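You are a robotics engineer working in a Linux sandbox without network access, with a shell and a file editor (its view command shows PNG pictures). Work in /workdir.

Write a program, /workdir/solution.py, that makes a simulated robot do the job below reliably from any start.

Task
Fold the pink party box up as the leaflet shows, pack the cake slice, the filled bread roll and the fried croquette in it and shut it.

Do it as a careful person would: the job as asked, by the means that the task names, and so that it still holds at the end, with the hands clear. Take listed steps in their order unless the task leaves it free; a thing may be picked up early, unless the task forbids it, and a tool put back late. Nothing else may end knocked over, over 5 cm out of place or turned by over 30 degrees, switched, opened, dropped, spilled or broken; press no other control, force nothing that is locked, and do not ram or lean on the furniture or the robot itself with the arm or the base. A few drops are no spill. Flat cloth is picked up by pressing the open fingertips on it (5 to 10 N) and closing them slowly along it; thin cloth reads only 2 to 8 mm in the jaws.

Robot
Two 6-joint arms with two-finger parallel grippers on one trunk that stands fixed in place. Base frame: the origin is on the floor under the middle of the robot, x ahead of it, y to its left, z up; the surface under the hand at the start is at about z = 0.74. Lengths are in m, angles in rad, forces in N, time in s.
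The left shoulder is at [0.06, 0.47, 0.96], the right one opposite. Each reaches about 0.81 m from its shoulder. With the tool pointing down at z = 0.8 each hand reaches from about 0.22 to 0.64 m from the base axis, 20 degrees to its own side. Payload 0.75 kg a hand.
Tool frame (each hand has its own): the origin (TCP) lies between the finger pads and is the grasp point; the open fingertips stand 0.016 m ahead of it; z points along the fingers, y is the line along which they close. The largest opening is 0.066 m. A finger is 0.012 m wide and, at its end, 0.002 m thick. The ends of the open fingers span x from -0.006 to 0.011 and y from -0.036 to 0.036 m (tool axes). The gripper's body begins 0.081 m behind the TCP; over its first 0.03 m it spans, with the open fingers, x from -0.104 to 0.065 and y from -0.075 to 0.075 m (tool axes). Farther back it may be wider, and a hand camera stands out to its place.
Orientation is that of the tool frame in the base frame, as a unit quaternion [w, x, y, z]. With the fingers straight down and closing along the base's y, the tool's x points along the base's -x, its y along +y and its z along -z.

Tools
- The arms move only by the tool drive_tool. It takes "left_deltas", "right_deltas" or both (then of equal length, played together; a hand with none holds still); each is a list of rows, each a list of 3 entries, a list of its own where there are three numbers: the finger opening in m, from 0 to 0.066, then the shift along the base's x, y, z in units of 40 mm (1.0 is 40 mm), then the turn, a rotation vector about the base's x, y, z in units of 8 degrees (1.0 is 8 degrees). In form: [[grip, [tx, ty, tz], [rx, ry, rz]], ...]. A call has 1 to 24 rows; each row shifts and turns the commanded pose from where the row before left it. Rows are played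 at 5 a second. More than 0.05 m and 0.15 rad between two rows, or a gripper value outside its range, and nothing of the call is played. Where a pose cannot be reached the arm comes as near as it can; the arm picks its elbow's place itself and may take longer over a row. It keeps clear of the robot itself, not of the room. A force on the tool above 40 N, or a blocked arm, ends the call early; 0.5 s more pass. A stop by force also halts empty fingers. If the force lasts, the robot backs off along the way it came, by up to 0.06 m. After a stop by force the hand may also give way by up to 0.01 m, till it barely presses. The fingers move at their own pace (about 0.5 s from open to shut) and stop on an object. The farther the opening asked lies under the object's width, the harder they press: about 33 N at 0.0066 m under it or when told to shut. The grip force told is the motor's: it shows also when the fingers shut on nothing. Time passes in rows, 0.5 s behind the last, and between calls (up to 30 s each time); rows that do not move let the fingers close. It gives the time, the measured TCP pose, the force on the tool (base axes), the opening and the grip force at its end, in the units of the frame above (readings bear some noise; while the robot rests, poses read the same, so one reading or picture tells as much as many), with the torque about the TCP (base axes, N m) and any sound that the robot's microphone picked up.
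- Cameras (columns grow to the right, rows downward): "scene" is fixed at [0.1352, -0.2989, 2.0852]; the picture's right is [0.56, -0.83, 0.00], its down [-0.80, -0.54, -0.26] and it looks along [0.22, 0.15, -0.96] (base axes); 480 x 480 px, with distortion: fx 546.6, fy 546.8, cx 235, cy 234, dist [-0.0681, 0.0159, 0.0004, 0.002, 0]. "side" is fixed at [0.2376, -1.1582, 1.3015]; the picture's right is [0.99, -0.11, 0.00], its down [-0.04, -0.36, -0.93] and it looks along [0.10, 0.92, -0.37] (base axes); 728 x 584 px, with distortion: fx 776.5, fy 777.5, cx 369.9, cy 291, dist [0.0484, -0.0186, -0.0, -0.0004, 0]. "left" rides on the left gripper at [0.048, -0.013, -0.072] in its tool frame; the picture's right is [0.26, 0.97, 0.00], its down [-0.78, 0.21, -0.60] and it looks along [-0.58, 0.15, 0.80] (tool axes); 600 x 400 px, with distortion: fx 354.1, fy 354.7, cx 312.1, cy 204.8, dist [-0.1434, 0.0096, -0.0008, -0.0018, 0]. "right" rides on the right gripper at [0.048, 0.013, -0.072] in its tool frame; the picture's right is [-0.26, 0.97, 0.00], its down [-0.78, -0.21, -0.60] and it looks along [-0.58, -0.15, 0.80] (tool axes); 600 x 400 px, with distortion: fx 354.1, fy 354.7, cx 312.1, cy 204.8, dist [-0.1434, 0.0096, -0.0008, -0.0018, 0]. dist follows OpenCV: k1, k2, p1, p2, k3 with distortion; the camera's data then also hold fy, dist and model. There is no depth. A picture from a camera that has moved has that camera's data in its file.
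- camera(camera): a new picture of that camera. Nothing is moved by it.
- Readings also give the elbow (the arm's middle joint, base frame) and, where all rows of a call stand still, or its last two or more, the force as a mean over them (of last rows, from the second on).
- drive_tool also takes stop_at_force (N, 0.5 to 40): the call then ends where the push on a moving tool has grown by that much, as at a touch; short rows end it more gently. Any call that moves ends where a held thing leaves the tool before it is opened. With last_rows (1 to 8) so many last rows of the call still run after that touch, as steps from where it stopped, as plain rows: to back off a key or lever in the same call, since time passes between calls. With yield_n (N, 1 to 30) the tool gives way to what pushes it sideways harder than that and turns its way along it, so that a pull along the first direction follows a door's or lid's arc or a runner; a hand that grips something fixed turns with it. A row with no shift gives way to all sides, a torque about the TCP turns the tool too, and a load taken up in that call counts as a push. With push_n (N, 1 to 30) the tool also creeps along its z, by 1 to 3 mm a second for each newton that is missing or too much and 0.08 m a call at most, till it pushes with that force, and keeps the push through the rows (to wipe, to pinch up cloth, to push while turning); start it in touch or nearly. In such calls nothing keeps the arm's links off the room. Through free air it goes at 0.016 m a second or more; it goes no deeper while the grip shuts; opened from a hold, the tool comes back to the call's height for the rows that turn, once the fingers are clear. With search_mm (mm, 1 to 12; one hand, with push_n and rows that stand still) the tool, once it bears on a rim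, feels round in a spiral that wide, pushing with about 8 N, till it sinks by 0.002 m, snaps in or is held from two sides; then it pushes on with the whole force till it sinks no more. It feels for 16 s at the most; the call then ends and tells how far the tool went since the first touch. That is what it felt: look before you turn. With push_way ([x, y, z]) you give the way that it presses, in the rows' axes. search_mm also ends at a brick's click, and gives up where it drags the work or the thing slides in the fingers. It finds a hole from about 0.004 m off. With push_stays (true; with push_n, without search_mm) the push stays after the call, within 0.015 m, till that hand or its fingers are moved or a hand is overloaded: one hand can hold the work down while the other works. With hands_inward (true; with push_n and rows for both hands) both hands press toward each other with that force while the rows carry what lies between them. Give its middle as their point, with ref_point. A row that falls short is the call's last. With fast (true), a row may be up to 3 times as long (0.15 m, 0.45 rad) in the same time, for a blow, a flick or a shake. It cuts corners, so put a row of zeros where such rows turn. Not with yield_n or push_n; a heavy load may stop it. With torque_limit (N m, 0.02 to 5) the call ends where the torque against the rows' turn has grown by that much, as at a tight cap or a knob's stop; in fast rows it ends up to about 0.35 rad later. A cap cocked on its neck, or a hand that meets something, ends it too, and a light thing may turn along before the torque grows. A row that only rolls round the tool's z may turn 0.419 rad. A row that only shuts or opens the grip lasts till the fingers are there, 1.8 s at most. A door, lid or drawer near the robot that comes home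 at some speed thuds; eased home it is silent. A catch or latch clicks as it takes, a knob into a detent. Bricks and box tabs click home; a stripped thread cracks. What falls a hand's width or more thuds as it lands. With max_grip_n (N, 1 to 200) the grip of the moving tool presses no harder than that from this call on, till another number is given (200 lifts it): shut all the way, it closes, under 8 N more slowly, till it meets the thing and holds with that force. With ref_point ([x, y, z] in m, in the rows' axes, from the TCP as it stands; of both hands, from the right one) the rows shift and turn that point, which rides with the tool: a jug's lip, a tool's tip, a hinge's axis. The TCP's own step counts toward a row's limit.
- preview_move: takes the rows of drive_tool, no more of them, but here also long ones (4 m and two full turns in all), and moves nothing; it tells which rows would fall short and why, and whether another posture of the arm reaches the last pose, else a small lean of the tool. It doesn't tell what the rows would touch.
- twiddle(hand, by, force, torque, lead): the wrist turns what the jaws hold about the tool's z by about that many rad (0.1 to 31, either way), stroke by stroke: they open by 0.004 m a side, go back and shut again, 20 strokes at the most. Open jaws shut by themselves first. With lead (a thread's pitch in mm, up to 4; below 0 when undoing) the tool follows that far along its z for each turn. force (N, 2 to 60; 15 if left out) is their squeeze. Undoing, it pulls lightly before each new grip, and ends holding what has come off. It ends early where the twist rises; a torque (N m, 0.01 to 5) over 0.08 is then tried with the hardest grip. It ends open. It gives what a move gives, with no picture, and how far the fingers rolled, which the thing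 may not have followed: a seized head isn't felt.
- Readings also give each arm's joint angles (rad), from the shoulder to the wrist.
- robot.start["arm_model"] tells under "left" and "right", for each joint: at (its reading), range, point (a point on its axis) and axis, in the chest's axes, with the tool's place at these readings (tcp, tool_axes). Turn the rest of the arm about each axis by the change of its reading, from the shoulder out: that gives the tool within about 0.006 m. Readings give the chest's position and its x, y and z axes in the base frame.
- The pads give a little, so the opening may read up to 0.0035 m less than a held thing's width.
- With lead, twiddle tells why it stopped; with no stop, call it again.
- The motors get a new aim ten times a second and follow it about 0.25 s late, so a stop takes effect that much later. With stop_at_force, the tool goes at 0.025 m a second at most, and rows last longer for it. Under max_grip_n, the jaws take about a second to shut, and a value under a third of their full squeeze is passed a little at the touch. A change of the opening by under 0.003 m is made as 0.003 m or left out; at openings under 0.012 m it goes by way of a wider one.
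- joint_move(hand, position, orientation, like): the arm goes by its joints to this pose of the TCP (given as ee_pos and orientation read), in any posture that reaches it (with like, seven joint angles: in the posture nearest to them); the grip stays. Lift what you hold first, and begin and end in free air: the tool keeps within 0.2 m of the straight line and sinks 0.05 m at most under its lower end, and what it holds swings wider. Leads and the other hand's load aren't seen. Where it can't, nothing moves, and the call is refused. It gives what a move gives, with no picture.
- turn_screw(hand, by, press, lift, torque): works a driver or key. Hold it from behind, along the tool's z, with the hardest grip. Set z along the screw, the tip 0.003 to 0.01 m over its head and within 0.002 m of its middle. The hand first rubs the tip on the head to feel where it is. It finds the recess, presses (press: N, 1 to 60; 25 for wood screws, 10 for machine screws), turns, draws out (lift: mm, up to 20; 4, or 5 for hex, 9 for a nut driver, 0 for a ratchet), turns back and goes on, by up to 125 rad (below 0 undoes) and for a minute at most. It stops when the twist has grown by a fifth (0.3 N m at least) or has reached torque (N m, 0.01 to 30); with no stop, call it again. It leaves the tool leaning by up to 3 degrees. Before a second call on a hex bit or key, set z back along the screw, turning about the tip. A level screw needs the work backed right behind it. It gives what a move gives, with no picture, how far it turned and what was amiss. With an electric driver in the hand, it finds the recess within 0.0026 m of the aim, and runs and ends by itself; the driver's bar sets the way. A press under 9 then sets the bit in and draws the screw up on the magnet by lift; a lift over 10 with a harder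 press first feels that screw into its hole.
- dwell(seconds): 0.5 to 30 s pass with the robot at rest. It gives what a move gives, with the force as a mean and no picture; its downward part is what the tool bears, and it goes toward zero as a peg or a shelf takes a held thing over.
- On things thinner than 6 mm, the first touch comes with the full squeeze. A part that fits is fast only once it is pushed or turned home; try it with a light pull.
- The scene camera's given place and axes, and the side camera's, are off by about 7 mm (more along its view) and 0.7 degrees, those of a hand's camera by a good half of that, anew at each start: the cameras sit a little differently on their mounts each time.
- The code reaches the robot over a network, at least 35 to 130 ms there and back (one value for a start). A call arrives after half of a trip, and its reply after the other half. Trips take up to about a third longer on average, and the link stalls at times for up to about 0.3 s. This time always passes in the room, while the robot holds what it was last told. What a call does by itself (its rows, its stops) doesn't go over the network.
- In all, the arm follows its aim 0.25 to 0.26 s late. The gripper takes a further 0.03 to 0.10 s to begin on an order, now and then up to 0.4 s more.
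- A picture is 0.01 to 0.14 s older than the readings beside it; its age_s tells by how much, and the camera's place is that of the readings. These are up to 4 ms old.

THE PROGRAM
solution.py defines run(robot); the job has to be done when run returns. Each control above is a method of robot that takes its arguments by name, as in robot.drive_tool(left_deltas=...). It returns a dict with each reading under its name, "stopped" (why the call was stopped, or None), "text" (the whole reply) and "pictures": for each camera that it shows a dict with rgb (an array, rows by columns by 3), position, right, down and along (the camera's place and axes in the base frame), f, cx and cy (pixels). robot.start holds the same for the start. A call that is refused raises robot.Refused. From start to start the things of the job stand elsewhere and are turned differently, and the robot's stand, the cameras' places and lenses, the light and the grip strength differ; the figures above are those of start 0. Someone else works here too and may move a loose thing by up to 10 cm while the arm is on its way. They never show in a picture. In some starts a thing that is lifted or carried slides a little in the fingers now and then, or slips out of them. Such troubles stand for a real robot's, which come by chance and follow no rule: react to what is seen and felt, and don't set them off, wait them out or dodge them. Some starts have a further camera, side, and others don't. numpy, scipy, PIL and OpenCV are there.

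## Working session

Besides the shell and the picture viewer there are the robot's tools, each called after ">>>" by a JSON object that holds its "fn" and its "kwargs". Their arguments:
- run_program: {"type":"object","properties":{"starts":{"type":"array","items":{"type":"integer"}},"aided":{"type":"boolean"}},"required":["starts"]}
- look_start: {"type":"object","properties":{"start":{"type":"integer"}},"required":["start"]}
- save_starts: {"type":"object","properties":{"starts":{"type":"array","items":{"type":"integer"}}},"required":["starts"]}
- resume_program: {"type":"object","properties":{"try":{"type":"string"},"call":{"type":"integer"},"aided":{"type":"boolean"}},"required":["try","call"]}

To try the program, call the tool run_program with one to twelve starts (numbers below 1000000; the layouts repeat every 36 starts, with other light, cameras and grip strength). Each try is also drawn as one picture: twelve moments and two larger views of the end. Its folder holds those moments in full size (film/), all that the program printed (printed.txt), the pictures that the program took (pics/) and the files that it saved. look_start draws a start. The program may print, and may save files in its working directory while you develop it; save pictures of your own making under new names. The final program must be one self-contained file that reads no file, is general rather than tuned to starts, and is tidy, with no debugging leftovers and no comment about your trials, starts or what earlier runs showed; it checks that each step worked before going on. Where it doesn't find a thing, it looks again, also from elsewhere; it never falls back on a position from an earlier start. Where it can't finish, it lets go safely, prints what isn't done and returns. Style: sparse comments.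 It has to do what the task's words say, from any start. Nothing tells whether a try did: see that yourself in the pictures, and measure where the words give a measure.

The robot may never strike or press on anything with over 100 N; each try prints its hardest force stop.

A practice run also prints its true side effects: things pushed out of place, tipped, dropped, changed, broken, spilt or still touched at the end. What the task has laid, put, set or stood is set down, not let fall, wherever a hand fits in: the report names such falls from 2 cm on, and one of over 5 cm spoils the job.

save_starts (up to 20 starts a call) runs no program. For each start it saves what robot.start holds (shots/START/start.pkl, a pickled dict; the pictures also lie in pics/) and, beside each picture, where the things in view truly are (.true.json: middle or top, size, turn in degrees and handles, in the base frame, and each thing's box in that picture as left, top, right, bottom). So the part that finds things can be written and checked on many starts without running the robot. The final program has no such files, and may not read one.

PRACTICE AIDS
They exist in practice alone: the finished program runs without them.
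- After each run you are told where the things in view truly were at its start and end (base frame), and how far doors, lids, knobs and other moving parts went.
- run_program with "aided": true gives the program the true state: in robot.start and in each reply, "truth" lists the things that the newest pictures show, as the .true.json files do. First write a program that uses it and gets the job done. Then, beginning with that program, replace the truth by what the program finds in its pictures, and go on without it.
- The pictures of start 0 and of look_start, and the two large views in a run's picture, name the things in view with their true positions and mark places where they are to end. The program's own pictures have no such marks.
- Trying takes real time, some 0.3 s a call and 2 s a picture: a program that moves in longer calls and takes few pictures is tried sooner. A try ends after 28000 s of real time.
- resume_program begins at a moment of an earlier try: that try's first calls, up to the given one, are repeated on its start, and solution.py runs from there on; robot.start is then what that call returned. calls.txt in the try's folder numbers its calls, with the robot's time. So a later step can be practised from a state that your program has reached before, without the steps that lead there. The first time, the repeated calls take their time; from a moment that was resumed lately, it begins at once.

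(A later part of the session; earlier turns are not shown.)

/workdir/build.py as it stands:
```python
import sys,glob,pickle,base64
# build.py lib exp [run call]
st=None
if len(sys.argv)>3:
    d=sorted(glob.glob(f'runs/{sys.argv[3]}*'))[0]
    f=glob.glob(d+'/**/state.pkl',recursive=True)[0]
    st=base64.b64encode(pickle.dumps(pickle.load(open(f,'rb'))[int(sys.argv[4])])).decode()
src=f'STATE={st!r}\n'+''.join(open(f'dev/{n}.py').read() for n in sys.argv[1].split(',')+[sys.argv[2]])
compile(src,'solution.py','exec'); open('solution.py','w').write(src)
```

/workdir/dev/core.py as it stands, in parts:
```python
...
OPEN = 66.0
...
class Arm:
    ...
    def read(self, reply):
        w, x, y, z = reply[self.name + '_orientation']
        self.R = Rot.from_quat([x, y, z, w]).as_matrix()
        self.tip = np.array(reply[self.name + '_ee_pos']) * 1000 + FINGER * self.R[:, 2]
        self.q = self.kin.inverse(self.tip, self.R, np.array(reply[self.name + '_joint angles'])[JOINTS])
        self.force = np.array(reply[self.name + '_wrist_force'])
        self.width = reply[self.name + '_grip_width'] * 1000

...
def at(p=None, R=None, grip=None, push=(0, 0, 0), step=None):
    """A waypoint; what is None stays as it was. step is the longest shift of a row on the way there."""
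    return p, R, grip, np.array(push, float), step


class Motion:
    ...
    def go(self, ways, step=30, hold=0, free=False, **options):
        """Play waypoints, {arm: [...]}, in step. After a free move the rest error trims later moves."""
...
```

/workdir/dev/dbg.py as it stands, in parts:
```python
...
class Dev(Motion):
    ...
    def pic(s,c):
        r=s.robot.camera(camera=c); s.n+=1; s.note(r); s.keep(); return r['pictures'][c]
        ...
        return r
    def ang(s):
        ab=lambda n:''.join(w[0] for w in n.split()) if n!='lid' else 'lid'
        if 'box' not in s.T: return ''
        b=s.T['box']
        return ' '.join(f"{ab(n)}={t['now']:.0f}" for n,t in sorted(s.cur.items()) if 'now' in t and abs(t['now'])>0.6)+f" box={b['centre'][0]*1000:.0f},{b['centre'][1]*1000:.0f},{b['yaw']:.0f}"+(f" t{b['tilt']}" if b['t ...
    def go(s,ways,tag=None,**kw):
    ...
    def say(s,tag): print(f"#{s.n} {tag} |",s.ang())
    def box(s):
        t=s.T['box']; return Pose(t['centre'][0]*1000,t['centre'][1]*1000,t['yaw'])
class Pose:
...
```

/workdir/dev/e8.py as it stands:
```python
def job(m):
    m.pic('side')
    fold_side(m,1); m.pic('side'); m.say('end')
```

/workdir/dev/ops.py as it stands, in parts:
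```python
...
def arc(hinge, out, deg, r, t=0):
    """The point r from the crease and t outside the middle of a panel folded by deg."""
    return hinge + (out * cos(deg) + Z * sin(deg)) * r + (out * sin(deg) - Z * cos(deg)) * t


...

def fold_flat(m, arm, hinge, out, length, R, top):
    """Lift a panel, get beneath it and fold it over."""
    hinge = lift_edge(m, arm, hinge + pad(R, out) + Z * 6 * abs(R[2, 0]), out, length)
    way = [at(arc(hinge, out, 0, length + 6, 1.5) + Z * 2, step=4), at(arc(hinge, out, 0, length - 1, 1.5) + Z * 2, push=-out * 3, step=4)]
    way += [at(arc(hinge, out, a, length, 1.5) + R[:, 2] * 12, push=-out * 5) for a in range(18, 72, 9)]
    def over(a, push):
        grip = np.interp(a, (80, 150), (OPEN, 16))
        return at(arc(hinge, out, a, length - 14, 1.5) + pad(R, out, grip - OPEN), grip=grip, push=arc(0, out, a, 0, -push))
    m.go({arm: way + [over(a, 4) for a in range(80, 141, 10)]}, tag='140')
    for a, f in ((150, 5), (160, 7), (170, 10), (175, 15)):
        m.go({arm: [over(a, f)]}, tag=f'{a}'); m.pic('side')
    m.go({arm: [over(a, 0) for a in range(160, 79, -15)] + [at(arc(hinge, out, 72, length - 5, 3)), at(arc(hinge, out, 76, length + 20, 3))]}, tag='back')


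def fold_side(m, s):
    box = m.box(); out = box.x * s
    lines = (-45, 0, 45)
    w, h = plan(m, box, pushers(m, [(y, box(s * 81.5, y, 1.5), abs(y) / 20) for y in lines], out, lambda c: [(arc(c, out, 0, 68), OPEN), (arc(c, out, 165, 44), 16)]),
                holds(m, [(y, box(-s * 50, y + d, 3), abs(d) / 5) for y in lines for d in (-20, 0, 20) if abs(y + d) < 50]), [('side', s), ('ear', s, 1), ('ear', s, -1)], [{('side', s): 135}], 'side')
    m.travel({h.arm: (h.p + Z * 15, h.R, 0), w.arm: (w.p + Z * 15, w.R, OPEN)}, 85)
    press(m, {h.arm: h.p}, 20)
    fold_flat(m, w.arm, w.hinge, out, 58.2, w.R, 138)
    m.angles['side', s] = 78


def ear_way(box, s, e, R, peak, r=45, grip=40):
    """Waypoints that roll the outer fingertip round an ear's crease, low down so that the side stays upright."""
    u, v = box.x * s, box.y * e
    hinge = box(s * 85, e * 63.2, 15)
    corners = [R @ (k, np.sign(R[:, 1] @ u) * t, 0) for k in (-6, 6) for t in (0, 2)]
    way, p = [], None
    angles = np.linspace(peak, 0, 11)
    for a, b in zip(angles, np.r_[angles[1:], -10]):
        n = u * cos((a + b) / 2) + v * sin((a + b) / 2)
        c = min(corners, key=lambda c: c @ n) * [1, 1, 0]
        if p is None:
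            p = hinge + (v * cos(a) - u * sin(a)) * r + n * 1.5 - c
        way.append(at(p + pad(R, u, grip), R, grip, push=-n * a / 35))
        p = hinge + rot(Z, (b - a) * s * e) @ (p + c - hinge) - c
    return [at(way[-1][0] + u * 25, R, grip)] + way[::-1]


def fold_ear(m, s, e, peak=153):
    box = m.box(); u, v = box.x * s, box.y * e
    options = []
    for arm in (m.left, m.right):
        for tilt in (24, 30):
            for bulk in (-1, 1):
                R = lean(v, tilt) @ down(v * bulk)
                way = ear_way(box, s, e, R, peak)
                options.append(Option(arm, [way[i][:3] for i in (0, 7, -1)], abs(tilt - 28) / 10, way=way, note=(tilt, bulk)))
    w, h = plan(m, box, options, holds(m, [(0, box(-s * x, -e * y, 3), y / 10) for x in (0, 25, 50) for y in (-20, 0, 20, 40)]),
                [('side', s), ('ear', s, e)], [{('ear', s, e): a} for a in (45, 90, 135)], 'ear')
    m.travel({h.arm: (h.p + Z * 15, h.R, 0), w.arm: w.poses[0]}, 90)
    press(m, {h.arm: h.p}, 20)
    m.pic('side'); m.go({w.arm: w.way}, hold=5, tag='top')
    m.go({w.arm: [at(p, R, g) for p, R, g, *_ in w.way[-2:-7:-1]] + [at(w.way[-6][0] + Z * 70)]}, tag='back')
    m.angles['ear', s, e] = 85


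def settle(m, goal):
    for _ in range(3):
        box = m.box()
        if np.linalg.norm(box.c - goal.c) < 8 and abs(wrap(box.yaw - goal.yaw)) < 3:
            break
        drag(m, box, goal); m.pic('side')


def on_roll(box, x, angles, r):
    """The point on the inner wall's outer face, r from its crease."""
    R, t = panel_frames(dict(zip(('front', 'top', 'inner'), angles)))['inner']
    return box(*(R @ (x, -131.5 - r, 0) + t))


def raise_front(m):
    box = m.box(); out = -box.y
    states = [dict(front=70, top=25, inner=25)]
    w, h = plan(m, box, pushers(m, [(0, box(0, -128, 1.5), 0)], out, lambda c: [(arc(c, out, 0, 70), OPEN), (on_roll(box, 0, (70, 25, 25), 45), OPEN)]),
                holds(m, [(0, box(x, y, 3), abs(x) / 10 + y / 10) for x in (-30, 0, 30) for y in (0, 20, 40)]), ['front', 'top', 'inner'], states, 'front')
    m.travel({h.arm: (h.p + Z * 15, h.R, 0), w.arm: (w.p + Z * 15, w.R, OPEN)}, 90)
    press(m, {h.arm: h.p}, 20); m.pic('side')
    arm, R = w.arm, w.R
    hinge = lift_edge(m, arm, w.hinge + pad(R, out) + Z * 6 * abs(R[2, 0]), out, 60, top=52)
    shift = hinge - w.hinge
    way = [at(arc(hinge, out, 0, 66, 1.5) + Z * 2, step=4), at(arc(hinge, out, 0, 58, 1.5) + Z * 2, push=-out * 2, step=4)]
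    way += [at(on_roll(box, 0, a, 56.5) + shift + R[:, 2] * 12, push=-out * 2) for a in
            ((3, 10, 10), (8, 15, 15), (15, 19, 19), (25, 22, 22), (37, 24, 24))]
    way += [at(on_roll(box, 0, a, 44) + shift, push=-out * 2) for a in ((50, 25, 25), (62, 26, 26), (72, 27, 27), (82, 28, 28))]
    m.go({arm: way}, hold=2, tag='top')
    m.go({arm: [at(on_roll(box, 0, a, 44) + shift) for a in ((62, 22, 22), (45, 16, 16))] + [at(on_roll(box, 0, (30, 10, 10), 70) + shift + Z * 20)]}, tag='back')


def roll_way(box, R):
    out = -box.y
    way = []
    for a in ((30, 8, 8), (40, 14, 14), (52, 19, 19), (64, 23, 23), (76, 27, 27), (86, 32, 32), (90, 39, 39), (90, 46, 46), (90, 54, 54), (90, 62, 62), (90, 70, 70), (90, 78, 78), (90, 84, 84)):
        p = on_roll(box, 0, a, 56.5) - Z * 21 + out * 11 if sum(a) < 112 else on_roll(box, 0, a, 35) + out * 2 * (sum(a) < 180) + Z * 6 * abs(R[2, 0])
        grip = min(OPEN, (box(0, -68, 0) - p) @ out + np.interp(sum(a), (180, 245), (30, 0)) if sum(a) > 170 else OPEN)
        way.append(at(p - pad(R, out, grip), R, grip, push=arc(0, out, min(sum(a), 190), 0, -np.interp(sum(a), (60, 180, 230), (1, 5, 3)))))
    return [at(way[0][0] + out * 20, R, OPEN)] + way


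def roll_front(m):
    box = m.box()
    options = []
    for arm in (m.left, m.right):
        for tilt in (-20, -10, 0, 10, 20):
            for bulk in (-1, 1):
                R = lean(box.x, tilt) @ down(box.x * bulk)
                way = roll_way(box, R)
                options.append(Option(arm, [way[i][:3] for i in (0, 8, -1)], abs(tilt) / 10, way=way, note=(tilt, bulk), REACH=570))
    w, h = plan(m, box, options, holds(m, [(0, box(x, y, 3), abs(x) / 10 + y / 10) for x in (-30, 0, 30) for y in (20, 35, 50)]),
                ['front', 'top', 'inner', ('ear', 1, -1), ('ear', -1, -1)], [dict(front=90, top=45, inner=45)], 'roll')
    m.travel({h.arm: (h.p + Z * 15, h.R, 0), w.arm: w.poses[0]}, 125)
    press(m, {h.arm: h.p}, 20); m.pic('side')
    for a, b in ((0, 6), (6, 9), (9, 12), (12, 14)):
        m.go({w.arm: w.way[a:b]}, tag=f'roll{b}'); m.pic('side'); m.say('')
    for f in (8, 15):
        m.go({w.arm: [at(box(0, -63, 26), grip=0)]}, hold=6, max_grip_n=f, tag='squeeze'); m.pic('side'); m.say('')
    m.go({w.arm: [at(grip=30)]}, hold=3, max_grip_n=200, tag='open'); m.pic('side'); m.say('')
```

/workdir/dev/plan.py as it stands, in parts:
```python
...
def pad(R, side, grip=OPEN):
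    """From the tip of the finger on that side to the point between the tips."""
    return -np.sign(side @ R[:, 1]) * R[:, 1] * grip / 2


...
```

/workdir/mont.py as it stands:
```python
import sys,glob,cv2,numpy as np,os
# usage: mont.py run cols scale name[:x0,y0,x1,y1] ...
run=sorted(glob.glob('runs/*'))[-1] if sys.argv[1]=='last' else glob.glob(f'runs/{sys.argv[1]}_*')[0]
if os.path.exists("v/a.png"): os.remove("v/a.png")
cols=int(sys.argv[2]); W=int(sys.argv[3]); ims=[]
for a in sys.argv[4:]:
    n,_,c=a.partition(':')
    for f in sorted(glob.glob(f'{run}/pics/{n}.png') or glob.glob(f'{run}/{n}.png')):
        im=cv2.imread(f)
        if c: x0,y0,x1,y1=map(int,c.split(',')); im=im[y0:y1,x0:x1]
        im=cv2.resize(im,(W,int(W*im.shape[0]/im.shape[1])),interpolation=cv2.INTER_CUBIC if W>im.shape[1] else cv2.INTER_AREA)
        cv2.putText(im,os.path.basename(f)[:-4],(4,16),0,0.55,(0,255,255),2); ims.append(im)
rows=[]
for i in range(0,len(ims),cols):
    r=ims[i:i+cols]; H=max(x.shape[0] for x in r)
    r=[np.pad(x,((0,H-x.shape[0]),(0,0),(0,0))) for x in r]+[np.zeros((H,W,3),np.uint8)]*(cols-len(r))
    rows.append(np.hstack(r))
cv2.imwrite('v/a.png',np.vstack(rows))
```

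```bash
cd /workdir; ls -la v pics; ls runs/00[0-5]*/pics | head -60; python3 mont.py 035 4 400 '*_side:270,230,500,410'
```

```text
pics:
total 8
drwxr-xr-x 2 agent agent 4096 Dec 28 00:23 .
drwxr-xr-x 8 agent agent 4096 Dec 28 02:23 ..

v:
total 13808
drwxr-xr-x 2 agent agent    4096 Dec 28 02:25 .
drwxr-xr-x 8 agent agent    4096 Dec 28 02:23 ..
-rw-r--r-- 1 agent agent 1129482 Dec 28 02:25 a.png
-rw-r--r-- 1 agent agent  805963 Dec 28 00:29 b.png
-rw-r--r-- 1 agent agent  899871 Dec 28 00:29 c.png
-rw-r--r-- 1 agent agent     835 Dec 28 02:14 f1.txt
-rw-r--r-- 1 agent agent     836 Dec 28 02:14 f2.txt
-rw-r--r-- 1 agent agent 3660992 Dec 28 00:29 m0.png
-rw-r--r-- 1 agent agent 3870710 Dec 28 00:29 m1.png
-rw-r--r-- 1 agent agent 3750313 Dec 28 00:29 m2.png
runs/003_start0/pics:
000_left.json
000_left.png
000_right.json
000_right.png
000_scene.json
000_scene.png
000_side.json
000_side.png
002_left.json
002_left.png
004_left.json
004_left.png
007_left.json
007_left.png
009_left.json
009_left.png

runs/004_start0/pics:
000_left.json
000_left.png
000_right.json
000_right.png
000_scene.json
000_scene.png
000_side.json
000_side.png
003_left.json
003_left.png
004_side.json
004_side.png
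015_left.json
015_left.png
016_side.json
016_side.png
027_right.json
027_right.png
028_side.json
028_side.png
037_right.json
037_right.png
038_side.json
038_side.png
045_right.json
045_right.png
046_side.json
046_side.png

runs/005_start0/pics:
000_left.json
000_left.png
000_right.json
000_right.png
000_scene.json
000_scene.png
000_side.json
000_side.png
003_side.json
003_side.png
006_side.json
```

View /workdir/v/a.png

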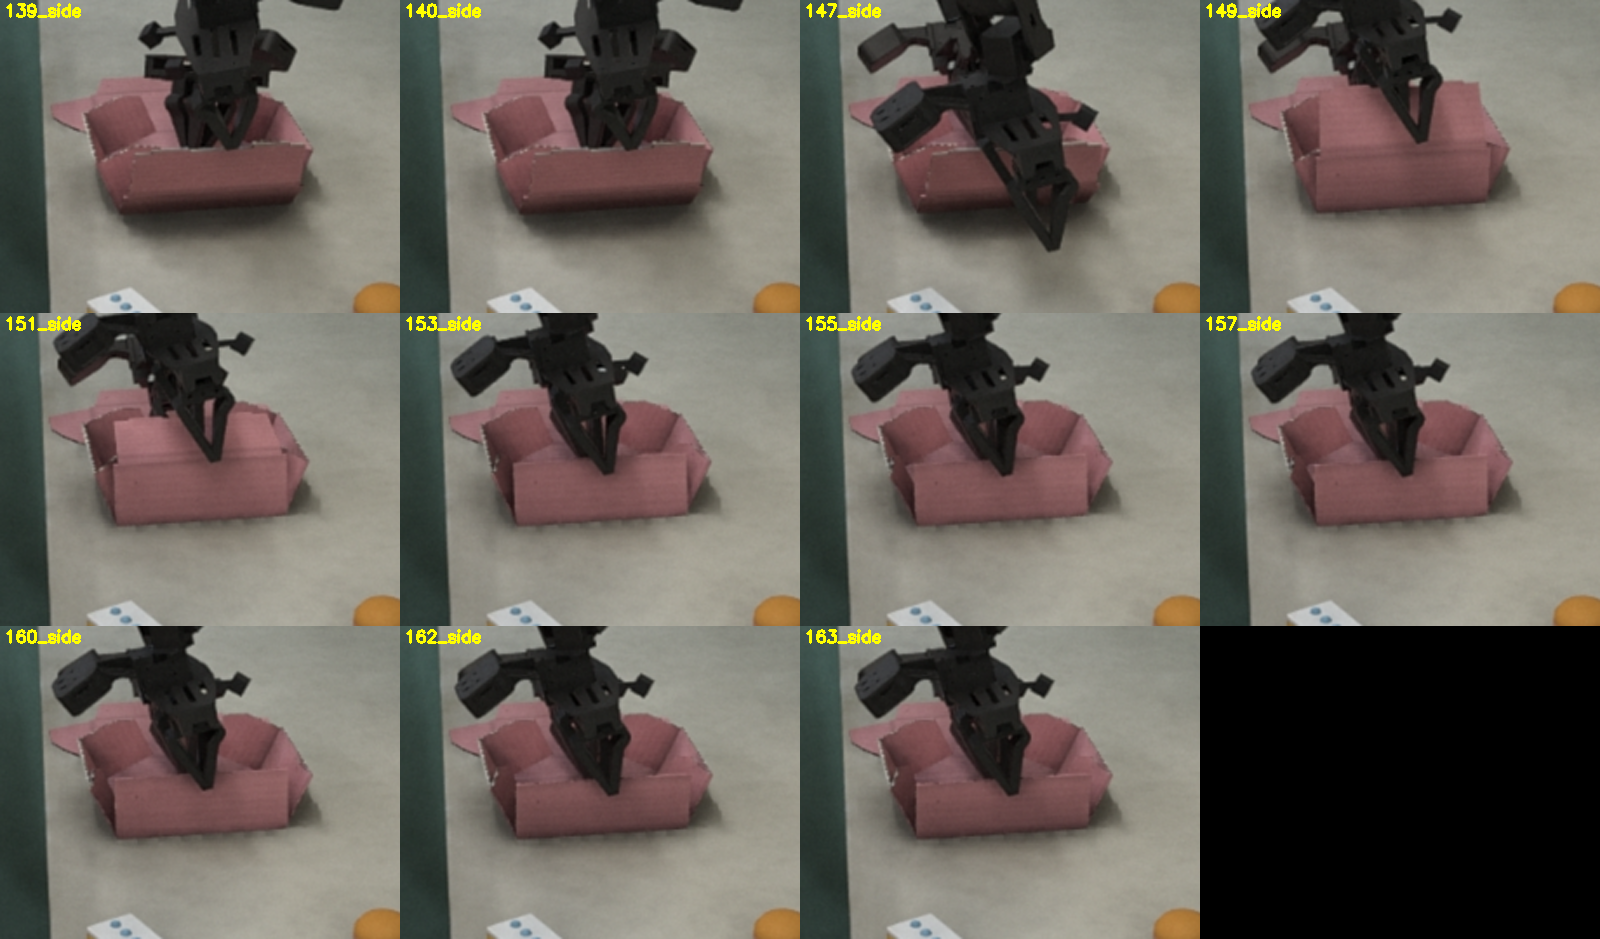

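```bash
cd /workdir; python3 - <<'E'
s=open('dev/ops.py').read()
a=s.index("    m.go({arm: way + [over(a, 4) for a in range(80, 141, 10)]}, tag='140')")
b=s.index("def fold_side")
s=s[:a]+'''    m.go({arm: way + [over(a, 4) for a in np.linspace(80, top, 7)]}, hold=hold, tag='top')
    if hasattr(m, 'creep'):
        for t in m.creep:
            m.pic('side'); m.say('peak')
            m.go({arm: [over(a, 0) for a in np.linspace(top - 10, 55, 6)]}, hold=4); m.pic('side'); m.say('rest')
            m.go({arm: [over(a, 4) for a in np.linspace(80, top, 7)]}, tag='top')
            m.robot.dwell(seconds=t); m.n += 1
        m.pic('side'); m.say('peak')
    m.go({arm: [over(a, 0) for a in np.linspace(top - 10, 80, 4)] + [at(arc(hinge, out, 72, length - 5, 3)), at(arc(hinge, out, 76, length + 20, 3))]}, tag='back')


'''+s[b:]
s=s.replace("def fold_flat(m, arm, hinge, out, length, R, top):","def fold_flat(m, arm, hinge, out, length, R, top, hold=15):")
s=s.replace("fold_flat(m, w.arm, w.hinge, out, 58.2, w.R, 138)","fold_flat(m, w.arm, w.hinge, out, 58.2, w.R, top, hold)").replace("def fold_side(m, s):","def fold_side(m, s, top=138, hold=15):")
open('dev/ops.py','w').write(s)
open('dev/e8.py','w').write('''def job(m):
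    m.pic('side'); m.creep=(5,30)
    fold_side(m,1,140,0); m.pic('side'); m.say('end')
    m.robot.dwell(seconds=20); m.n+=1; m.pic('side'); m.say('later')
''')
E
python3 build.py core,model,dbg,plan,ops e8 029 25; sed -n 1,60p runs/029_start0/calls.txt | cut -c1-100 | sed -n 20,40p
```

```text
20 27.6 s drive_tool
21 29.0 s drive_tool
22 29.8 s drive_tool
23 31.3 s drive_tool
24 32.7 s drive_tool
25 32.8 s camera
26 37.9 s drive_tool
27 39.5 s drive_tool
28 41.0 s drive_tool
29 43.5 s drive_tool
30 46.1 s drive_tool
31 47.9 s drive_tool
32 51.7 s drive_tool
33 55.2 s drive_tool
34 57.0 s drive_tool
35 57.1 s camera
36 61.8 s drive_tool
37 63.2 s drive_tool
38 64.1 s drive_tool
39 66.4 s drive_tool
40 67.8 s drive_tool
```

>>> {"fn": "resume_program", "kwargs": {"try": "029_start0", "call": 25, "aided": true}}

```text
start 0: the program ran to its end; ended at 123 s after 24 calls; force stops 0; side effects: cajita is still touched; picture: runs/037_start0/film.png
truly, at the start (base frame, m): pink party box middle [0.442, 0.023, 0.741], turned 6.0 degrees; cake slice middle [0.299, -0.232, 0.754], turned -64.0 degrees; pink party box inside top [0.442, 0.025, 0.743], turned 6.0 degrees; filled bread roll middle [0.508, -0.228, 0.754], turned -114.0 degrees; fried croquette middle [0.609, -0.286, 0.75], turned 136.0 degrees; pink party box left side middle [0.332, 0.012, 0.741], turned to -0.0 degrees (shut 90.0, open 0.0); pink party box inner wall middle [0.459, -0.136, 0.741], turned to -0.0 degrees (shut 90.0, open 0.0); pink party box left front ear middle [0.342, -0.08, 0.741], turned to -0.0 degrees (shut 90.0, open 0.0); pink party box left back ear middle [0.322, 0.104, 0.741], turned to 0.0 degrees (shut 90.0, open 0.0); pink party box wall top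 middle [0.455, -0.104, 0.741], turned to -0.0 degrees (shut 90.0, open 0.0); pink party box front wall middle [0.452, -0.072, 0.741], turned to -0.0 degrees (shut 90.0, open 0.0); pink party box back wall middle [0.432, 0.119, 0.741], turned to -0.0 degrees (shut 90.0, open 0.0); pink party box left lid wing middle [0.324, 0.201, 0.741], turned to 0.0 degrees (shut 90.0, open 0.0); pink party box lid middle [0.422, 0.209, 0.741], turned to -0.0 degrees (shut 90.0, open 0.0); pink party box right side middle [0.552, 0.035, 0.741], turned to -0.0 degrees (shut 90.0, open 0.0); pink party box right front ear middle [0.562, -0.057, 0.741], turned to -0.0 degrees (shut 90.0, open 0.0)
truly, at the end (base frame, m): pink party box middle [0.367, 0.135, 0.741], turned 13.0 degrees; cake slice middle [0.299, -0.232, 0.754], turned -64.0 degrees; pink party box inside top [0.367, 0.137, 0.743], turned 13.0 degrees; filled bread roll middle [0.508, -0.228, 0.754], turned -114.0 degrees; fried croquette middle [0.609, -0.286, 0.75], turned 136.0 degrees; pink party box left side middle [0.259, 0.111, 0.742], turned to 0.0 degrees (shut 90.0, open 0.0); pink party box right side middle [0.45, 0.154, 0.771], turned to 84.0 degrees (shut 90.0, open 0.0); pink party box left front ear middle [0.28, 0.02, 0.742], turned to 0.0 degrees (shut 90.0, open 0.0); pink party box front wall middle [0.389, 0.042, 0.742], turned to -0.0 degrees (shut 90.0, open 0.0); pink party box left back ear middle [0.239, 0.201, 0.742], turned to 0.0 degrees (shut 90.0, open 0.0); pink party box back wall middle [0.346, 0.229, 0.741], turned to 0.0 degrees (shut 90.0, open 0.0); pink party box right front ear middle [0.471, 0.064, 0.77], turned to -0.7 degrees (shut 90.0, open 0.0); pink party box right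 back ear middle [0.429, 0.245, 0.77], turned to -0.7 degrees (shut 90.0, open 0.0); pink party box wall top middle [0.396, 0.01, 0.742], turned to 0.1 degrees (shut 90.0, open 0.0); pink party box inner wall middle [0.403, -0.021, 0.742], turned to -0.0 degrees (shut 90.0, open 0.0); pink party box lid middle [0.326, 0.317, 0.742], turned to -0.0 degrees (shut 90.0, open 0.0)
truly, parts that move: pink party box left side turns from 90 (shut) to 0 (open) degrees: -0 at the start, -0 to -0 on the way, 0 at the end; pink party box inner wall turns from 90 (shut) to 0 (open) degrees: -0 at the start, -0 to -0 on the way, -0 at the end; pink party box left front ear turns from 90 (shut) to 0 (open) degrees: -0 at the start, -0 to -0 on the way, 0 at the end; pink party box left back ear turns from 90 (shut) to 0 (open) degrees: 0 at the start, 0 to 0 on the way, 0 at the end; pink party box wall top turns from 90 (shut) to 0 (open) degrees: -0 at the start, -0 to 0.1 on the way, 0.1 at the end; pink party box front wall turns from 90 (shut) to 0 (open) degrees: -0 at the start, -0 to -0 on the way, -0 at the end; pink party box back wall turns from 90 (shut) to 0 (open) degrees: -0 at the start, -0 to -0 on the way, 0 at the end; pink party box left lid wing turns from 90 (shut) to 0 (open) degrees: 0 at the start, 0 to 0 on the way, 0 at the end
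plan side left (0, 10, 17, -1) m=25(reach) right (0, -30, 34, 95) m=19(limit) apart=27
#30 press r: e=[ 0  0 -1] F=[-2  3 25] g=0 |  box=367,135,13
#31 edge l: e=[2 1 0] F=[13  3  7] g=66 |  box=367,135,13
#32 lift l: e=[-29 -23  -4] F=[ 8 -5 -3] g=66 | rs=6 box=367,135,13
#33 drop l: e=[-1 -2  3] F=[-8  4  3] g=66 | rs=6 box=367,135,13
#34 top l: e=[-4 -5  4] F=[ 1  1 10] g=24 | rbe=-4 rfe=-4 rs=137 box=367,135,13
#35 peak | rbe=-4 rfe=-4 rs=137 box=367,135,13
#37 rest | rbe=-1 rfe=-1 rs=69 box=367,135,13
#38 top l: e=[-3 -5  4] F=[3 1 8] g=23 | rbe=-4 rfe=-4 rs=137 box=367,135,13
#40 peak | rbe=-9 rfe=-9 rs=139 box=367,135,13
#42 rest | rbe=-1 rfe=-1 rs=81 box=367,135,13
#43 top l: e=[-4 -5  4] F=[3 0 8] g=23 | rbe=-4 rfe=-4 rs=137 box=367,135,13
#45 peak | rbe=-13 rfe=-13 rs=141 box=367,135,13
#46 back l: e=[-2  0  1] F=[-1  0 -4] g=66 | rbe=-1 rfe=-1 rs=84 box=367,135,13
#47 end | rbe=-1 rfe=-1 rs=84 box=367,135,13
#49 later | rbe=-1 rfe=-1 rs=84 box=367,135,13
```

```bash
cd /workdir; python3 - <<'E'
s=open('dev/ops.py').read()
a=s.index("    if hasattr(m, 'creep'):")
b=s.index("    m.go({arm: [over(a, 0) for a in np.linspace(top - 10, 80, 4)]")
s=s[:a]+s[b:]
s=s.replace("def fold_side(m, s, top=138, hold=15):","def fold_side(m, s, top=148, hold=30):").replace("m.angles['side', s] = 78","m.angles['side', s] = 84")
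s=s.replace("hinge = box(s * 85, e * 63.2, 15)","hinge = box(s * 84, e * 63.2, 17)")
s=s.replace("def fold_ear(m, s, e, peak=153):","def fold_ear(m, s, e, peak=140, hold=12):").replace("m.go({w.arm: w.way}, hold=5, tag='top')","m.go({w.arm: w.way}, hold=hold, tag='top')")
s=s.replace("[at(p, R, g) for p, R, g, *_ in w.way[-2:-7:-1]]","[at(p - Z * dz, R, g) for (p, R, g, *_), dz in zip(w.way[-2:-7:-1], (3, 7, 10, 10, 8))]")
open('dev/ops.py','w').write(s)
open('dev/e8.py','w').write('''def job(m):
    m.pic('side')
    fold_side(m,1); m.pic('side'); m.say('end')
    settle(m,Pose(410,90,10))
    fold_side(m,-1); m.pic('side'); m.say('end')
    settle(m,Pose(390,60,3))
    for s,e in((1,1),(-1,1),(1,-1),(-1,-1)):
        fold_ear(m,s,e); m.pic('side'); m.say('end')
''')
E
python3 build.py core,model,dbg,plan,ops e8 029 25
```

```text
(no output)
```

>>> {"fn": "resume_program", "kwargs": {"try": "029_start0", "call": 25, "aided": true}}

```text
start 0: the program ran to its end; ended at 212 s after 68 calls; force stops 0; side effects: cajita is still touched; picture: runs/038_start0/film.png
truly, at the start (base frame, m): pink party box middle [0.442, 0.023, 0.741], turned 6.0 degrees; cake slice middle [0.299, -0.232, 0.754], turned -64.0 degrees; pink party box inside top [0.442, 0.025, 0.743], turned 6.0 degrees; filled bread roll middle [0.508, -0.228, 0.754], turned -114.0 degrees; fried croquette middle [0.609, -0.286, 0.75], turned 136.0 degrees; pink party box left side middle [0.332, 0.012, 0.741], turned to -0.0 degrees (shut 90.0, open 0.0); pink party box inner wall middle [0.459, -0.136, 0.741], turned to -0.0 degrees (shut 90.0, open 0.0); pink party box left front ear middle [0.342, -0.08, 0.741], turned to -0.0 degrees (shut 90.0, open 0.0);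 pink party box left back ear middle [0.322, 0.104, 0.741], turned to 0.0 degrees (shut 90.0, open 0.0); pink party box wall top middle [0.455, -0.104, 0.741], turned to -0.0 degrees (shut 90.0, open 0.0); pink party box front wall middle [0.452, -0.072, 0.741], turned to -0.0 degrees (shut 90.0, open 0.0); pink party box back wall middle [0.432, 0.119, 0.741], turned to -0.0 degrees (shut 90.0, open 0.0); pink party box left lid wing middle [0.324, 0.201, 0.741], turned to 0.0 degrees (shut 90.0, open 0.0); pink party box lid middle [0.422, 0.209, 0.741], turned to -0.0 degrees (shut 90.0, open 0.0); pink party box right side middle [0.552, 0.035, 0.741], turned to -0.0 degrees (shut 90.0, open 0.0); pink party box right front ear middle [0.562, -0.057, 0.741], turned to -0.0 degrees (shut 90.0, open 0.0)
truly, at the end (base frame, m): pink party box middle [0.392, 0.063, 0.741], turned 5.0 degrees; cake slice middle [0.299, -0.232, 0.754], turned -64.0 degrees; pink party box inside top [0.392, 0.064, 0.743], turned 5.0 degrees; filled bread roll middle [0.508, -0.228, 0.754], turned -114.0 degrees; fried croquette middle [0.609, -0.286, 0.75], turned 136.0 degrees; pink party box right side middle [0.48, 0.07, 0.77], turned to 75.6 degrees (shut 90.0, open 0.0); pink party box right back ear middle [0.446, 0.136, 0.777], turned to 80.2 degrees (shut 90.0, open 0.0); pink party box left front ear middle [0.336, -0.007, 0.778], turned to 87.3 degrees (shut 90.0, open 0.0); pink party box right front ear middle [0.458, -0.001, 0.777], turned to 77.8 degrees (shut 90.0, open 0.0); pink party box front wall middle [0.4, -0.033, 0.741], turned to -0.0 degrees (shut 90.0, open 0.0); pink party box back wall middle [0.383, 0.158, 0.741], turned to 0.0 degrees (shut 90.0,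 open 0.0); pink party box wall top middle [0.403, -0.065, 0.742], turned to 0.1 degrees (shut 90.0, open 0.0); pink party box inner wall middle [0.406, -0.097, 0.742], turned to -0.0 degrees (shut 90.0, open 0.0); pink party box left back ear middle [0.323, 0.127, 0.778], turned to 77.4 degrees (shut 90.0, open 0.0); pink party box left side middle [0.302, 0.055, 0.769], turned to 72.9 degrees (shut 90.0, open 0.0); pink party box lid middle [0.376, 0.248, 0.741], turned to -0.0 degrees (shut 90.0, open 0.0)
truly, parts that move: pink party box left side turns from 90 (shut) to 0 (open) degrees: -0 at the start, -0 to 144.1 on the way, 72.9 at the end; pink party box inner wall turns from 90 (shut) to 0 (open) degrees: -0 at the start, -0 to -0 on the way, -0 at the end; pink party box left front ear turns from 90 (shut) to 0 (open) degrees: -0 at the start, -21.5 to 157.1 on the way, 87.3 at the end; pink party box left back ear turns from 90 (shut) to 0 (open) degrees: 0 at the start, -21.5 to 140.5 on the way, 77.4 at the end; pink party box wall top turns from 90 (shut) to 0 (open) degrees: -0 at the start, -0 to 0.1 on the way, 0.1 at the end; pink party box front wall turns from 90 (shut) to 0 (open) degrees: -0 at the start, -0 to -0 on the way, -0 at the end; pink party box back wall turns from 90 (shut) to 0 (open) degrees: -0 at the start, -0 to -0 on the way, 0 at the end; pink party box left lid wing turns from 90 (shut) to 0 (open) degrees: 0 at the start, 0 to 0 on the way, 0 at the end
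[ 1 -2 -4] g=66 | ls=16 rbe=-3 rfe=-3 rs=83 box=408,89,12
#51 drop r: e=[3 2 3] F=[0 2 2] g=66 | ls=16 rbe=-3 rfe=-3 rs=83 box=408,89,12
#53 top r: e=[8 1 7] F=[-6 -5  8] g=18 | lbe=-22 lfe=-22 ls=144 rbe=-3 rfe=-3 rs=83 box=409,89,12
#54 back r: e=[3 2 4] F=[ 6  8 -3] g=66 | lbe=-8 lfe=-8 ls=84 rbe=-3 rfe=-3 rs=83 box=409,89,12
#55 end | lbe=-8 lfe=-8 ls=84 rbe=-3 rfe=-3 rs=83 box=409,89,12
#59 press l: e=[0 0 0] F=[-1 -1 14] g=0 r: e=[0 0 0] F=[ -9 -10  14] g=0 | lbe=-8 lfe=-8 rbe=-3 rfe=-3 rs=83 box=404,92,12
#60 drag l: e=[2 0 0] F=[-2  0 11] g=0 r: e=[ 7 -1  1] F=[1 2 1] g=0 | lbe=-8 lfe=-8 rbe=-3 rfe=-3 rs=83 box=390,64,5
#61 up l: e=[3 0 0] F=[ 0 -1 -4] g=0 r: e=[ 9 -1  1] F=[ 4  4 -4] g=0 | lbe=-8 lfe=-8 ls=84 rbe=-3 rfe=-3 rs=83 box=390,64,5
plan ear left (30, 1) m=19(wrist) right (0, 30, 22, 310) m=23(limit) apart=20
#66 press r: e=[0 0 0] F=[-3  0 24] g=0 | lbe=-8 lfe=-8 ls=84 rbe=-3 rfe=-3 rs=83 box=390,65,5
#68 top l: e=[ 4 -3  4] F=[-6  4  2] g=40 | lbe=-8 lfe=-8 ls=84 rbe=145 rfe=-3 rs=72 box=390,65,5
#69 back l: e=[ 2 -1  1] F=[-1  0 -4] g=40 | lbe=-8 lfe=-8 ls=84 rbe=80 rfe=-3 rs=73 box=391,65,5
#70 end | lbe=-8 lfe=-8 ls=84 rbe=80 rfe=-3 rs=73 box=391,65,5
plan ear left (30, -1) m=11(wrist) right (0, 30, 34, 180) m=24(wrist) apart=25
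#74 press r: e=[1 1 0] F=[-9 -9 24] g=0 | lbe=-8 lfe=-8 ls=84 rbe=80 rfe=-3 rs=73 box=392,63,5
#76 top l: e=[-3 -6  1] F=[-4  4  3] g=40 | lbe=140 lfe=-8 ls=76 rbe=80 rfe=-3 rs=73 box=392,63,5
#77 back l: e=[5 3 0] F=[ 0 -1 -4] g=40 | lbe=78 lfe=-8 ls=77 rbe=80 rfe=-3 rs=73 box=392,63,5
#78 end | lbe=78 lfe=-8 ls=77 rbe=80 rfe=-3 rs=73 box=392,63,5
plan ear right (30, -1) m=23(limit) left (0, -60, 22, 310) m=13(things) apart=19
#82 press l: e=[0 0 0] F=[-3  2 25] g=0 | lbe=78 lfe=-8 ls=77 rbe=80 rfe=-3 rs=73 box=392,60,5
#84 top r: e=[-2  5  3] F=[-7 -8  4] g=40 | lbe=78 lfe=-8 ls=77 rbe=80 rfe=141 rs=76 box=393,60,5
#85 back r: e=[ 1 -1  0] F=[-1 -1 -4] g=40 | lbe=78 lfe=-8 ls=77 rbe=80 rfe=78 rs=76 box=393,60,5
#86 end | lbe=78 lfe=-8 ls=77 rbe=80 rfe=78 rs=76 box=393,60,5
plan ear right (30, -1) m=13(things) left (0, -60, 22, 310) m=18(things) apart=20
#89 press l: e=[ 0  0 -1] F=[-5  3 23] g=0 | lbe=77 lfe=-8 ls=77 rbe=80 rfe=78 rs=76 box=392,63,5
#91 top r: e=[-11   6  -2] F=[-4 -7  2] g=40 | lbe=77 lfe=157 ls=73 rbe=80 rfe=78 rs=76 box=392,63,5
#92 back r: e=[ 4 -2 -3] F=[ 0  0 -5] g=40 | lbe=77 lfe=87 ls=73 rbe=80 rfe=78 rs=76 box=392,63,5
#93 end | lbe=77 lfe=87 ls=73 rbe=80 rfe=78 rs=76 box=392,63,5
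```

```bash
cd /workdir; python3 - <<'E'
s=open('dev/ops.py').read()
a=s.index("def roll_way"); b=s.index("def roll_front")
s=s[:a]+'''def roll_way(box, R, r=43):
    out = -box.y
    way = []
    for front, curl in ((35, 16), (48, 28), (60, 40), (69, 50), (75, 62), (79, 76), (82, 90), (85, 104), (87, 118), (89, 132), (90, 146), (90, 160), (90, 172)):
        a, total = (front, curl / 2, curl / 2), front + curl
        p = on_roll(box, 0, a, 56.5) - Z * 17 + out * 9 if total < 112 else on_roll(box, 0, a, r) + out * 2 * (total < 180) + Z * 6 * abs(R[2, 0])
        grip = min(OPEN, (box(0, -68, 0) - p) @ out + np.interp(total, (185, 215), (24, 0)) if total > 170 else OPEN)
        way.append(at(p - pad(R, out, grip), R, grip, push=arc(0, out, min(total, 190), 0, -np.interp(total, (60, 180, 230), (1, 4, 3)))))
    return [at(way[0][0] + out * 20, R, OPEN)] + way


'''+s[b:]
s=s.replace("""    for a, b in ((0, 6), (6, 9), (9, 12), (12, 14)):
        m.go({w.arm: w.way[a:b]}, tag=f'roll{b}'); m.pic('side'); m.say('')
""","""    for a, b in ((0, 5), (5, 7), (7, 8), (8, 9), (9, 10), (10, 12), (12, 14)):
        m.go({w.arm: w.way[a:b]}, tag=f'roll{b}'); m.pic('side')
""").replace("tag='squeeze'); m.pic('side'); m.say('')","tag='squeeze')")
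s=s.replace("    m.go({arm: [at(on_roll(box, 0, a, 44) + shift) for a in ((62, 22, 22), (45, 16, 16))] + [at(on_roll(box, 0, (30, 10, 10), 70) + shift + Z * 20)]}, tag='back')","    m.go({arm: [at(on_roll(box, 0, a, 44) + shift) for a in ((62, 22, 22), (45, 16, 16))] + [at(on_roll(box, 0, (30, 10, 10), 70) + shift + Z * 20)]}, tag='back')\n    m.angles.update(front=41, top=11, inner=10)")
open('dev/ops.py','w').write(s)
open('dev/e8.py','w').write('''def job(m):
    m.angles.update({('ear',-1,-1):85})
    raise_front(m); m.pic('side'); m.say('end')
    roll_front(m)
''')
s=open('dev/dbg.py').read()
s=s.replace("for n,t in sorted(s.cur.items()) if 'now' in t and abs(t['now'])>0.6)","for n,t in sorted(s.cur.items()) if 'now' in t and abs(t['now'])>0.6 and s.fresh(n,t['now']))")
s=s.replace("    def ang(s):","    shown={}\n    def fresh(s,n,v):\n        if abs(s.shown.get(n,0)-v)<1.5: return False\n        s.shown[n]=v; return True\n    def ang(s):")
open('dev/dbg.py','w').write(s)
E
python3 build.py core,model,dbg,plan,ops e8 038 93
```

```text
(no output)
```

>>> {"fn": "resume_program", "kwargs": {"try": "038_start0", "call": 93, "aided": true}}

```text
start 0: the program ran to its end; ended at 266 s after 34 calls; force stops 0; side effects: cajita is still touched; cajita inner is still touched; picture: runs/039_start0/film.png
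truly, at the start (base frame, m): pink party box middle [0.442, 0.023, 0.741], turned 6.0 degrees; cake slice middle [0.299, -0.232, 0.754], turned -64.0 degrees; pink party box inside top [0.442, 0.025, 0.743], turned 6.0 degrees; filled bread roll middle [0.508, -0.228, 0.754], turned -114.0 degrees; fried croquette middle [0.609, -0.286, 0.75], turned 136.0 degrees; pink party box left side middle [0.332, 0.012, 0.741], turned to -0.0 degrees (shut 90.0, open 0.0); pink party box inner wall middle [0.459, -0.136, 0.741], turned to -0.0 degrees (shut 90.0, open 0.0); pink party box left front ear middle [0.342, -0.08, 0.741], turned to -0.0 degrees (shut 90.0, open 0.0); pink party box left back ear middle [0.322, 0.104, 0.741], turned to 0.0 degrees (shut 90.0, open 0.0); pink party box wall top middle [0.455, -0.104, 0.741], turned to -0.0 degrees (shut 90.0, open 0.0); pink party box front wall middle [0.452, -0.072, 0.741], turned to -0.0 degrees (shut 90.0, open 0.0); pink party box back wall middle [0.432, 0.119, 0.741], turned to -0.0 degrees (shut 90.0, open 0.0); pink party box left lid wing middle [0.324, 0.201, 0.741], turned to 0.0 degrees (shut 90.0, open 0.0); pink party box lid middle [0.422, 0.209, 0.741], turned to -0.0 degrees (shut 90.0, open 0.0); pink party box right side middle [0.552, 0.035, 0.741], turned to -0.0 degrees (shut 90.0, open 0.0); pink party box right front ear middle [0.562, -0.057, 0.741], turned to -0.0 degrees (shut 90.0, open 0.0)
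truly, at the end (base frame, m): pink party box middle [0.389, 0.07, 0.741], turned 5.0 degrees; cake slice middle [0.299, -0.232, 0.754], turned -64.0 degrees; pink party box inside top [0.389, 0.071, 0.743], turned 5.0 degrees; filled bread roll middle [0.508, -0.228, 0.754], turned -114.0 degrees; fried croquette middle [0.609, -0.286, 0.75], turned 136.0 degrees; pink party box inner wall middle [0.393, 0.023, 0.806], turned to 80.1 degrees (shut 90.0, open 0.0); pink party box wall top middle [0.396, -0.006, 0.802], turned to 18.9 degrees (shut 90.0, open 0.0); pink party box back wall middle [0.381, 0.165, 0.742], turned to 0.1 degrees (shut 90.0, open 0.0); pink party box front wall middle [0.396, -0.002, 0.77], turned to 80.0 degrees (shut 90.0, open 0.0); pink party box right back ear middle [0.441, 0.143, 0.775], turned to 80.1 degrees (shut 90.0, open 0.0); pink party box left back ear middle [0.324, 0.134, 0.775], turned to 77.3 degrees (shut 90.0, open 0.0); pink party box right front ear middle [0.453, 0.011, 0.776], turned to 87.1 degrees (shut 90.0, open 0.0); pink party box left front ear middle [0.337, 0.0, 0.776], turned to 87.1 degrees (shut 90.0, open 0.0); pink party box right side middle [0.476, 0.078, 0.77], turned to 79.1 degrees (shut 90.0, open 0.0); pink party box left side middle [0.302, 0.062, 0.77], turned to 79.1 degrees (shut 90.0, open 0.0); pink party box lid middle [0.372, 0.255, 0.742], turned to -0.1 degrees (shut 90.0, open 0.0)
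truly, parts that move: pink party box left side turns from 90 (shut) to 0 (open) degrees: -0 at the start, -0 to 144.1 on the way, 79.1 at the end; pink party box inner wall turns from 90 (shut) to 0 (open) degrees: -0 at the start, -0 to 80.1 on the way, 80.1 at the end; pink party box left front ear turns from 90 (shut) to 0 (open) degrees: -0 at the start, -21.5 to 157.1 on the way, 87.1 at the end; pink party box left back ear turns from 90 (shut) to 0 (open) degrees: 0 at the start, -21.5 to 140.5 on the way, 77.3 at the end; pink party box wall top turns from 90 (shut) to 0 (open) degrees: -0 at the start, -0 to 18.9 on the way, 18.9 at the end; pink party box front wall turns from 90 (shut) to 0 (open) degrees: -0 at the start, -0 to 92.2 on the way, 80 at the end; pink party box back wall turns from 90 (shut) to 0 (open) degrees: -0 at the start, -0 to 0.1 on the way, 0.1 at the end; pink party box left lid wing turns from 90 (shut) to 0 (open) degrees: 0 at the start, 0 to 0 on the way, 0 at the end
plan front right (0, -10, 17, 1) m=14(reach) left (0, -60, 22, 310) m=17(things) apart=7
#97 press l: e=[ 0  0 -1] F=[ 1  1 25] g=0 | lbe=77 lfe=87 ls=73 rbe=80 rfe=78 rs=76 box=391,66,5
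#99 edge r: e=[ 0 -1  3] F=[ -4 -15   0] g=66 |  box=391,66,5
#100 lift r: e=[-4 12  9] F=[ 1 -3 -3] g=66 | iw=21 wt=4 box=391,66,5
#101 drop r: e=[ 3 -2 -1] F=[0 2 2] g=66 | iw=15 box=391,66,5
#102 top r: e=[0 1 2] F=[ -5 -11   1] g=66 | fw=85 iw=30 rfe=88 wt=15 box=391,66,5
#103 back r: e=[ 4 -3 -1] F=[ 6  6 -2] g=66 | fw=40 iw=17 rfe=78 wt=6 box=391,66,5
#104 end |  box=391,66,5
plan roll right (-20, -1) m=7(worked) left (0, -30, 34, 265) m=4(things) apart=30
#108 press l: e=[0 0 0] F=[-1  1 21] g=0 |  box=389,69,5
#110 roll5 r: e=[-3  1 -3] F=[-5 -9  1] g=66 | fw=80 iw=22 rfe=86 wt=10 box=388,69,5
#112 roll7 r: e=[-2 -2  0] F=[ -6 -11   5] g=65 | fw=92 iw=37 lfe=97 rfe=95 wt=14 box=388,69,5
#114 roll8 r: e=[ 0 -5  5] F=[-12 -19  13] g=60 | iw=58 wt=9 box=389,69,5
#116 roll9 r: e=[ 4 -4 13] F=[-10 -18  19] g=63 | iw=63 lfe=100 ls=75 rfe=97 wt=14 box=389,70,5
#118 roll10 r: e=[ 7  0 22] F=[-12 -20  22] g=50 | iw=67 box=389,70,5
#120 roll12 r: e=[ 6 11 38] F=[-5 -1 32] g=31 | iw=74 ls=77 rs=78 box=389,70,5
#122 roll14 r: e=[ 7 19 47] F=[-1  5 26] g=16 | iw=71 lfe=103 rfe=99 wt=17 box=389,70,5
#124 squeeze r: e=[ 8 14 40] F=[ 1  6 16] g=0 | ls=79 box=389,70,5
#125 squeeze r: e=[ 8 14 39] F=[ 1  5 15] g=0 | iw=72 box=389,70,5
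#126 open r: e=[ 7 15 40] F=[-3 -1 16] g=29 | fw=80 iw=80 lfe=87 rfe=87 rs=79 wt=19 box=389,70,5
#127  |  box=389,70,5
```

```bash
cd /workdir; python3 mont.py last 5 320 '*_side:290,240,490,400'
```

```text
(no output)
```

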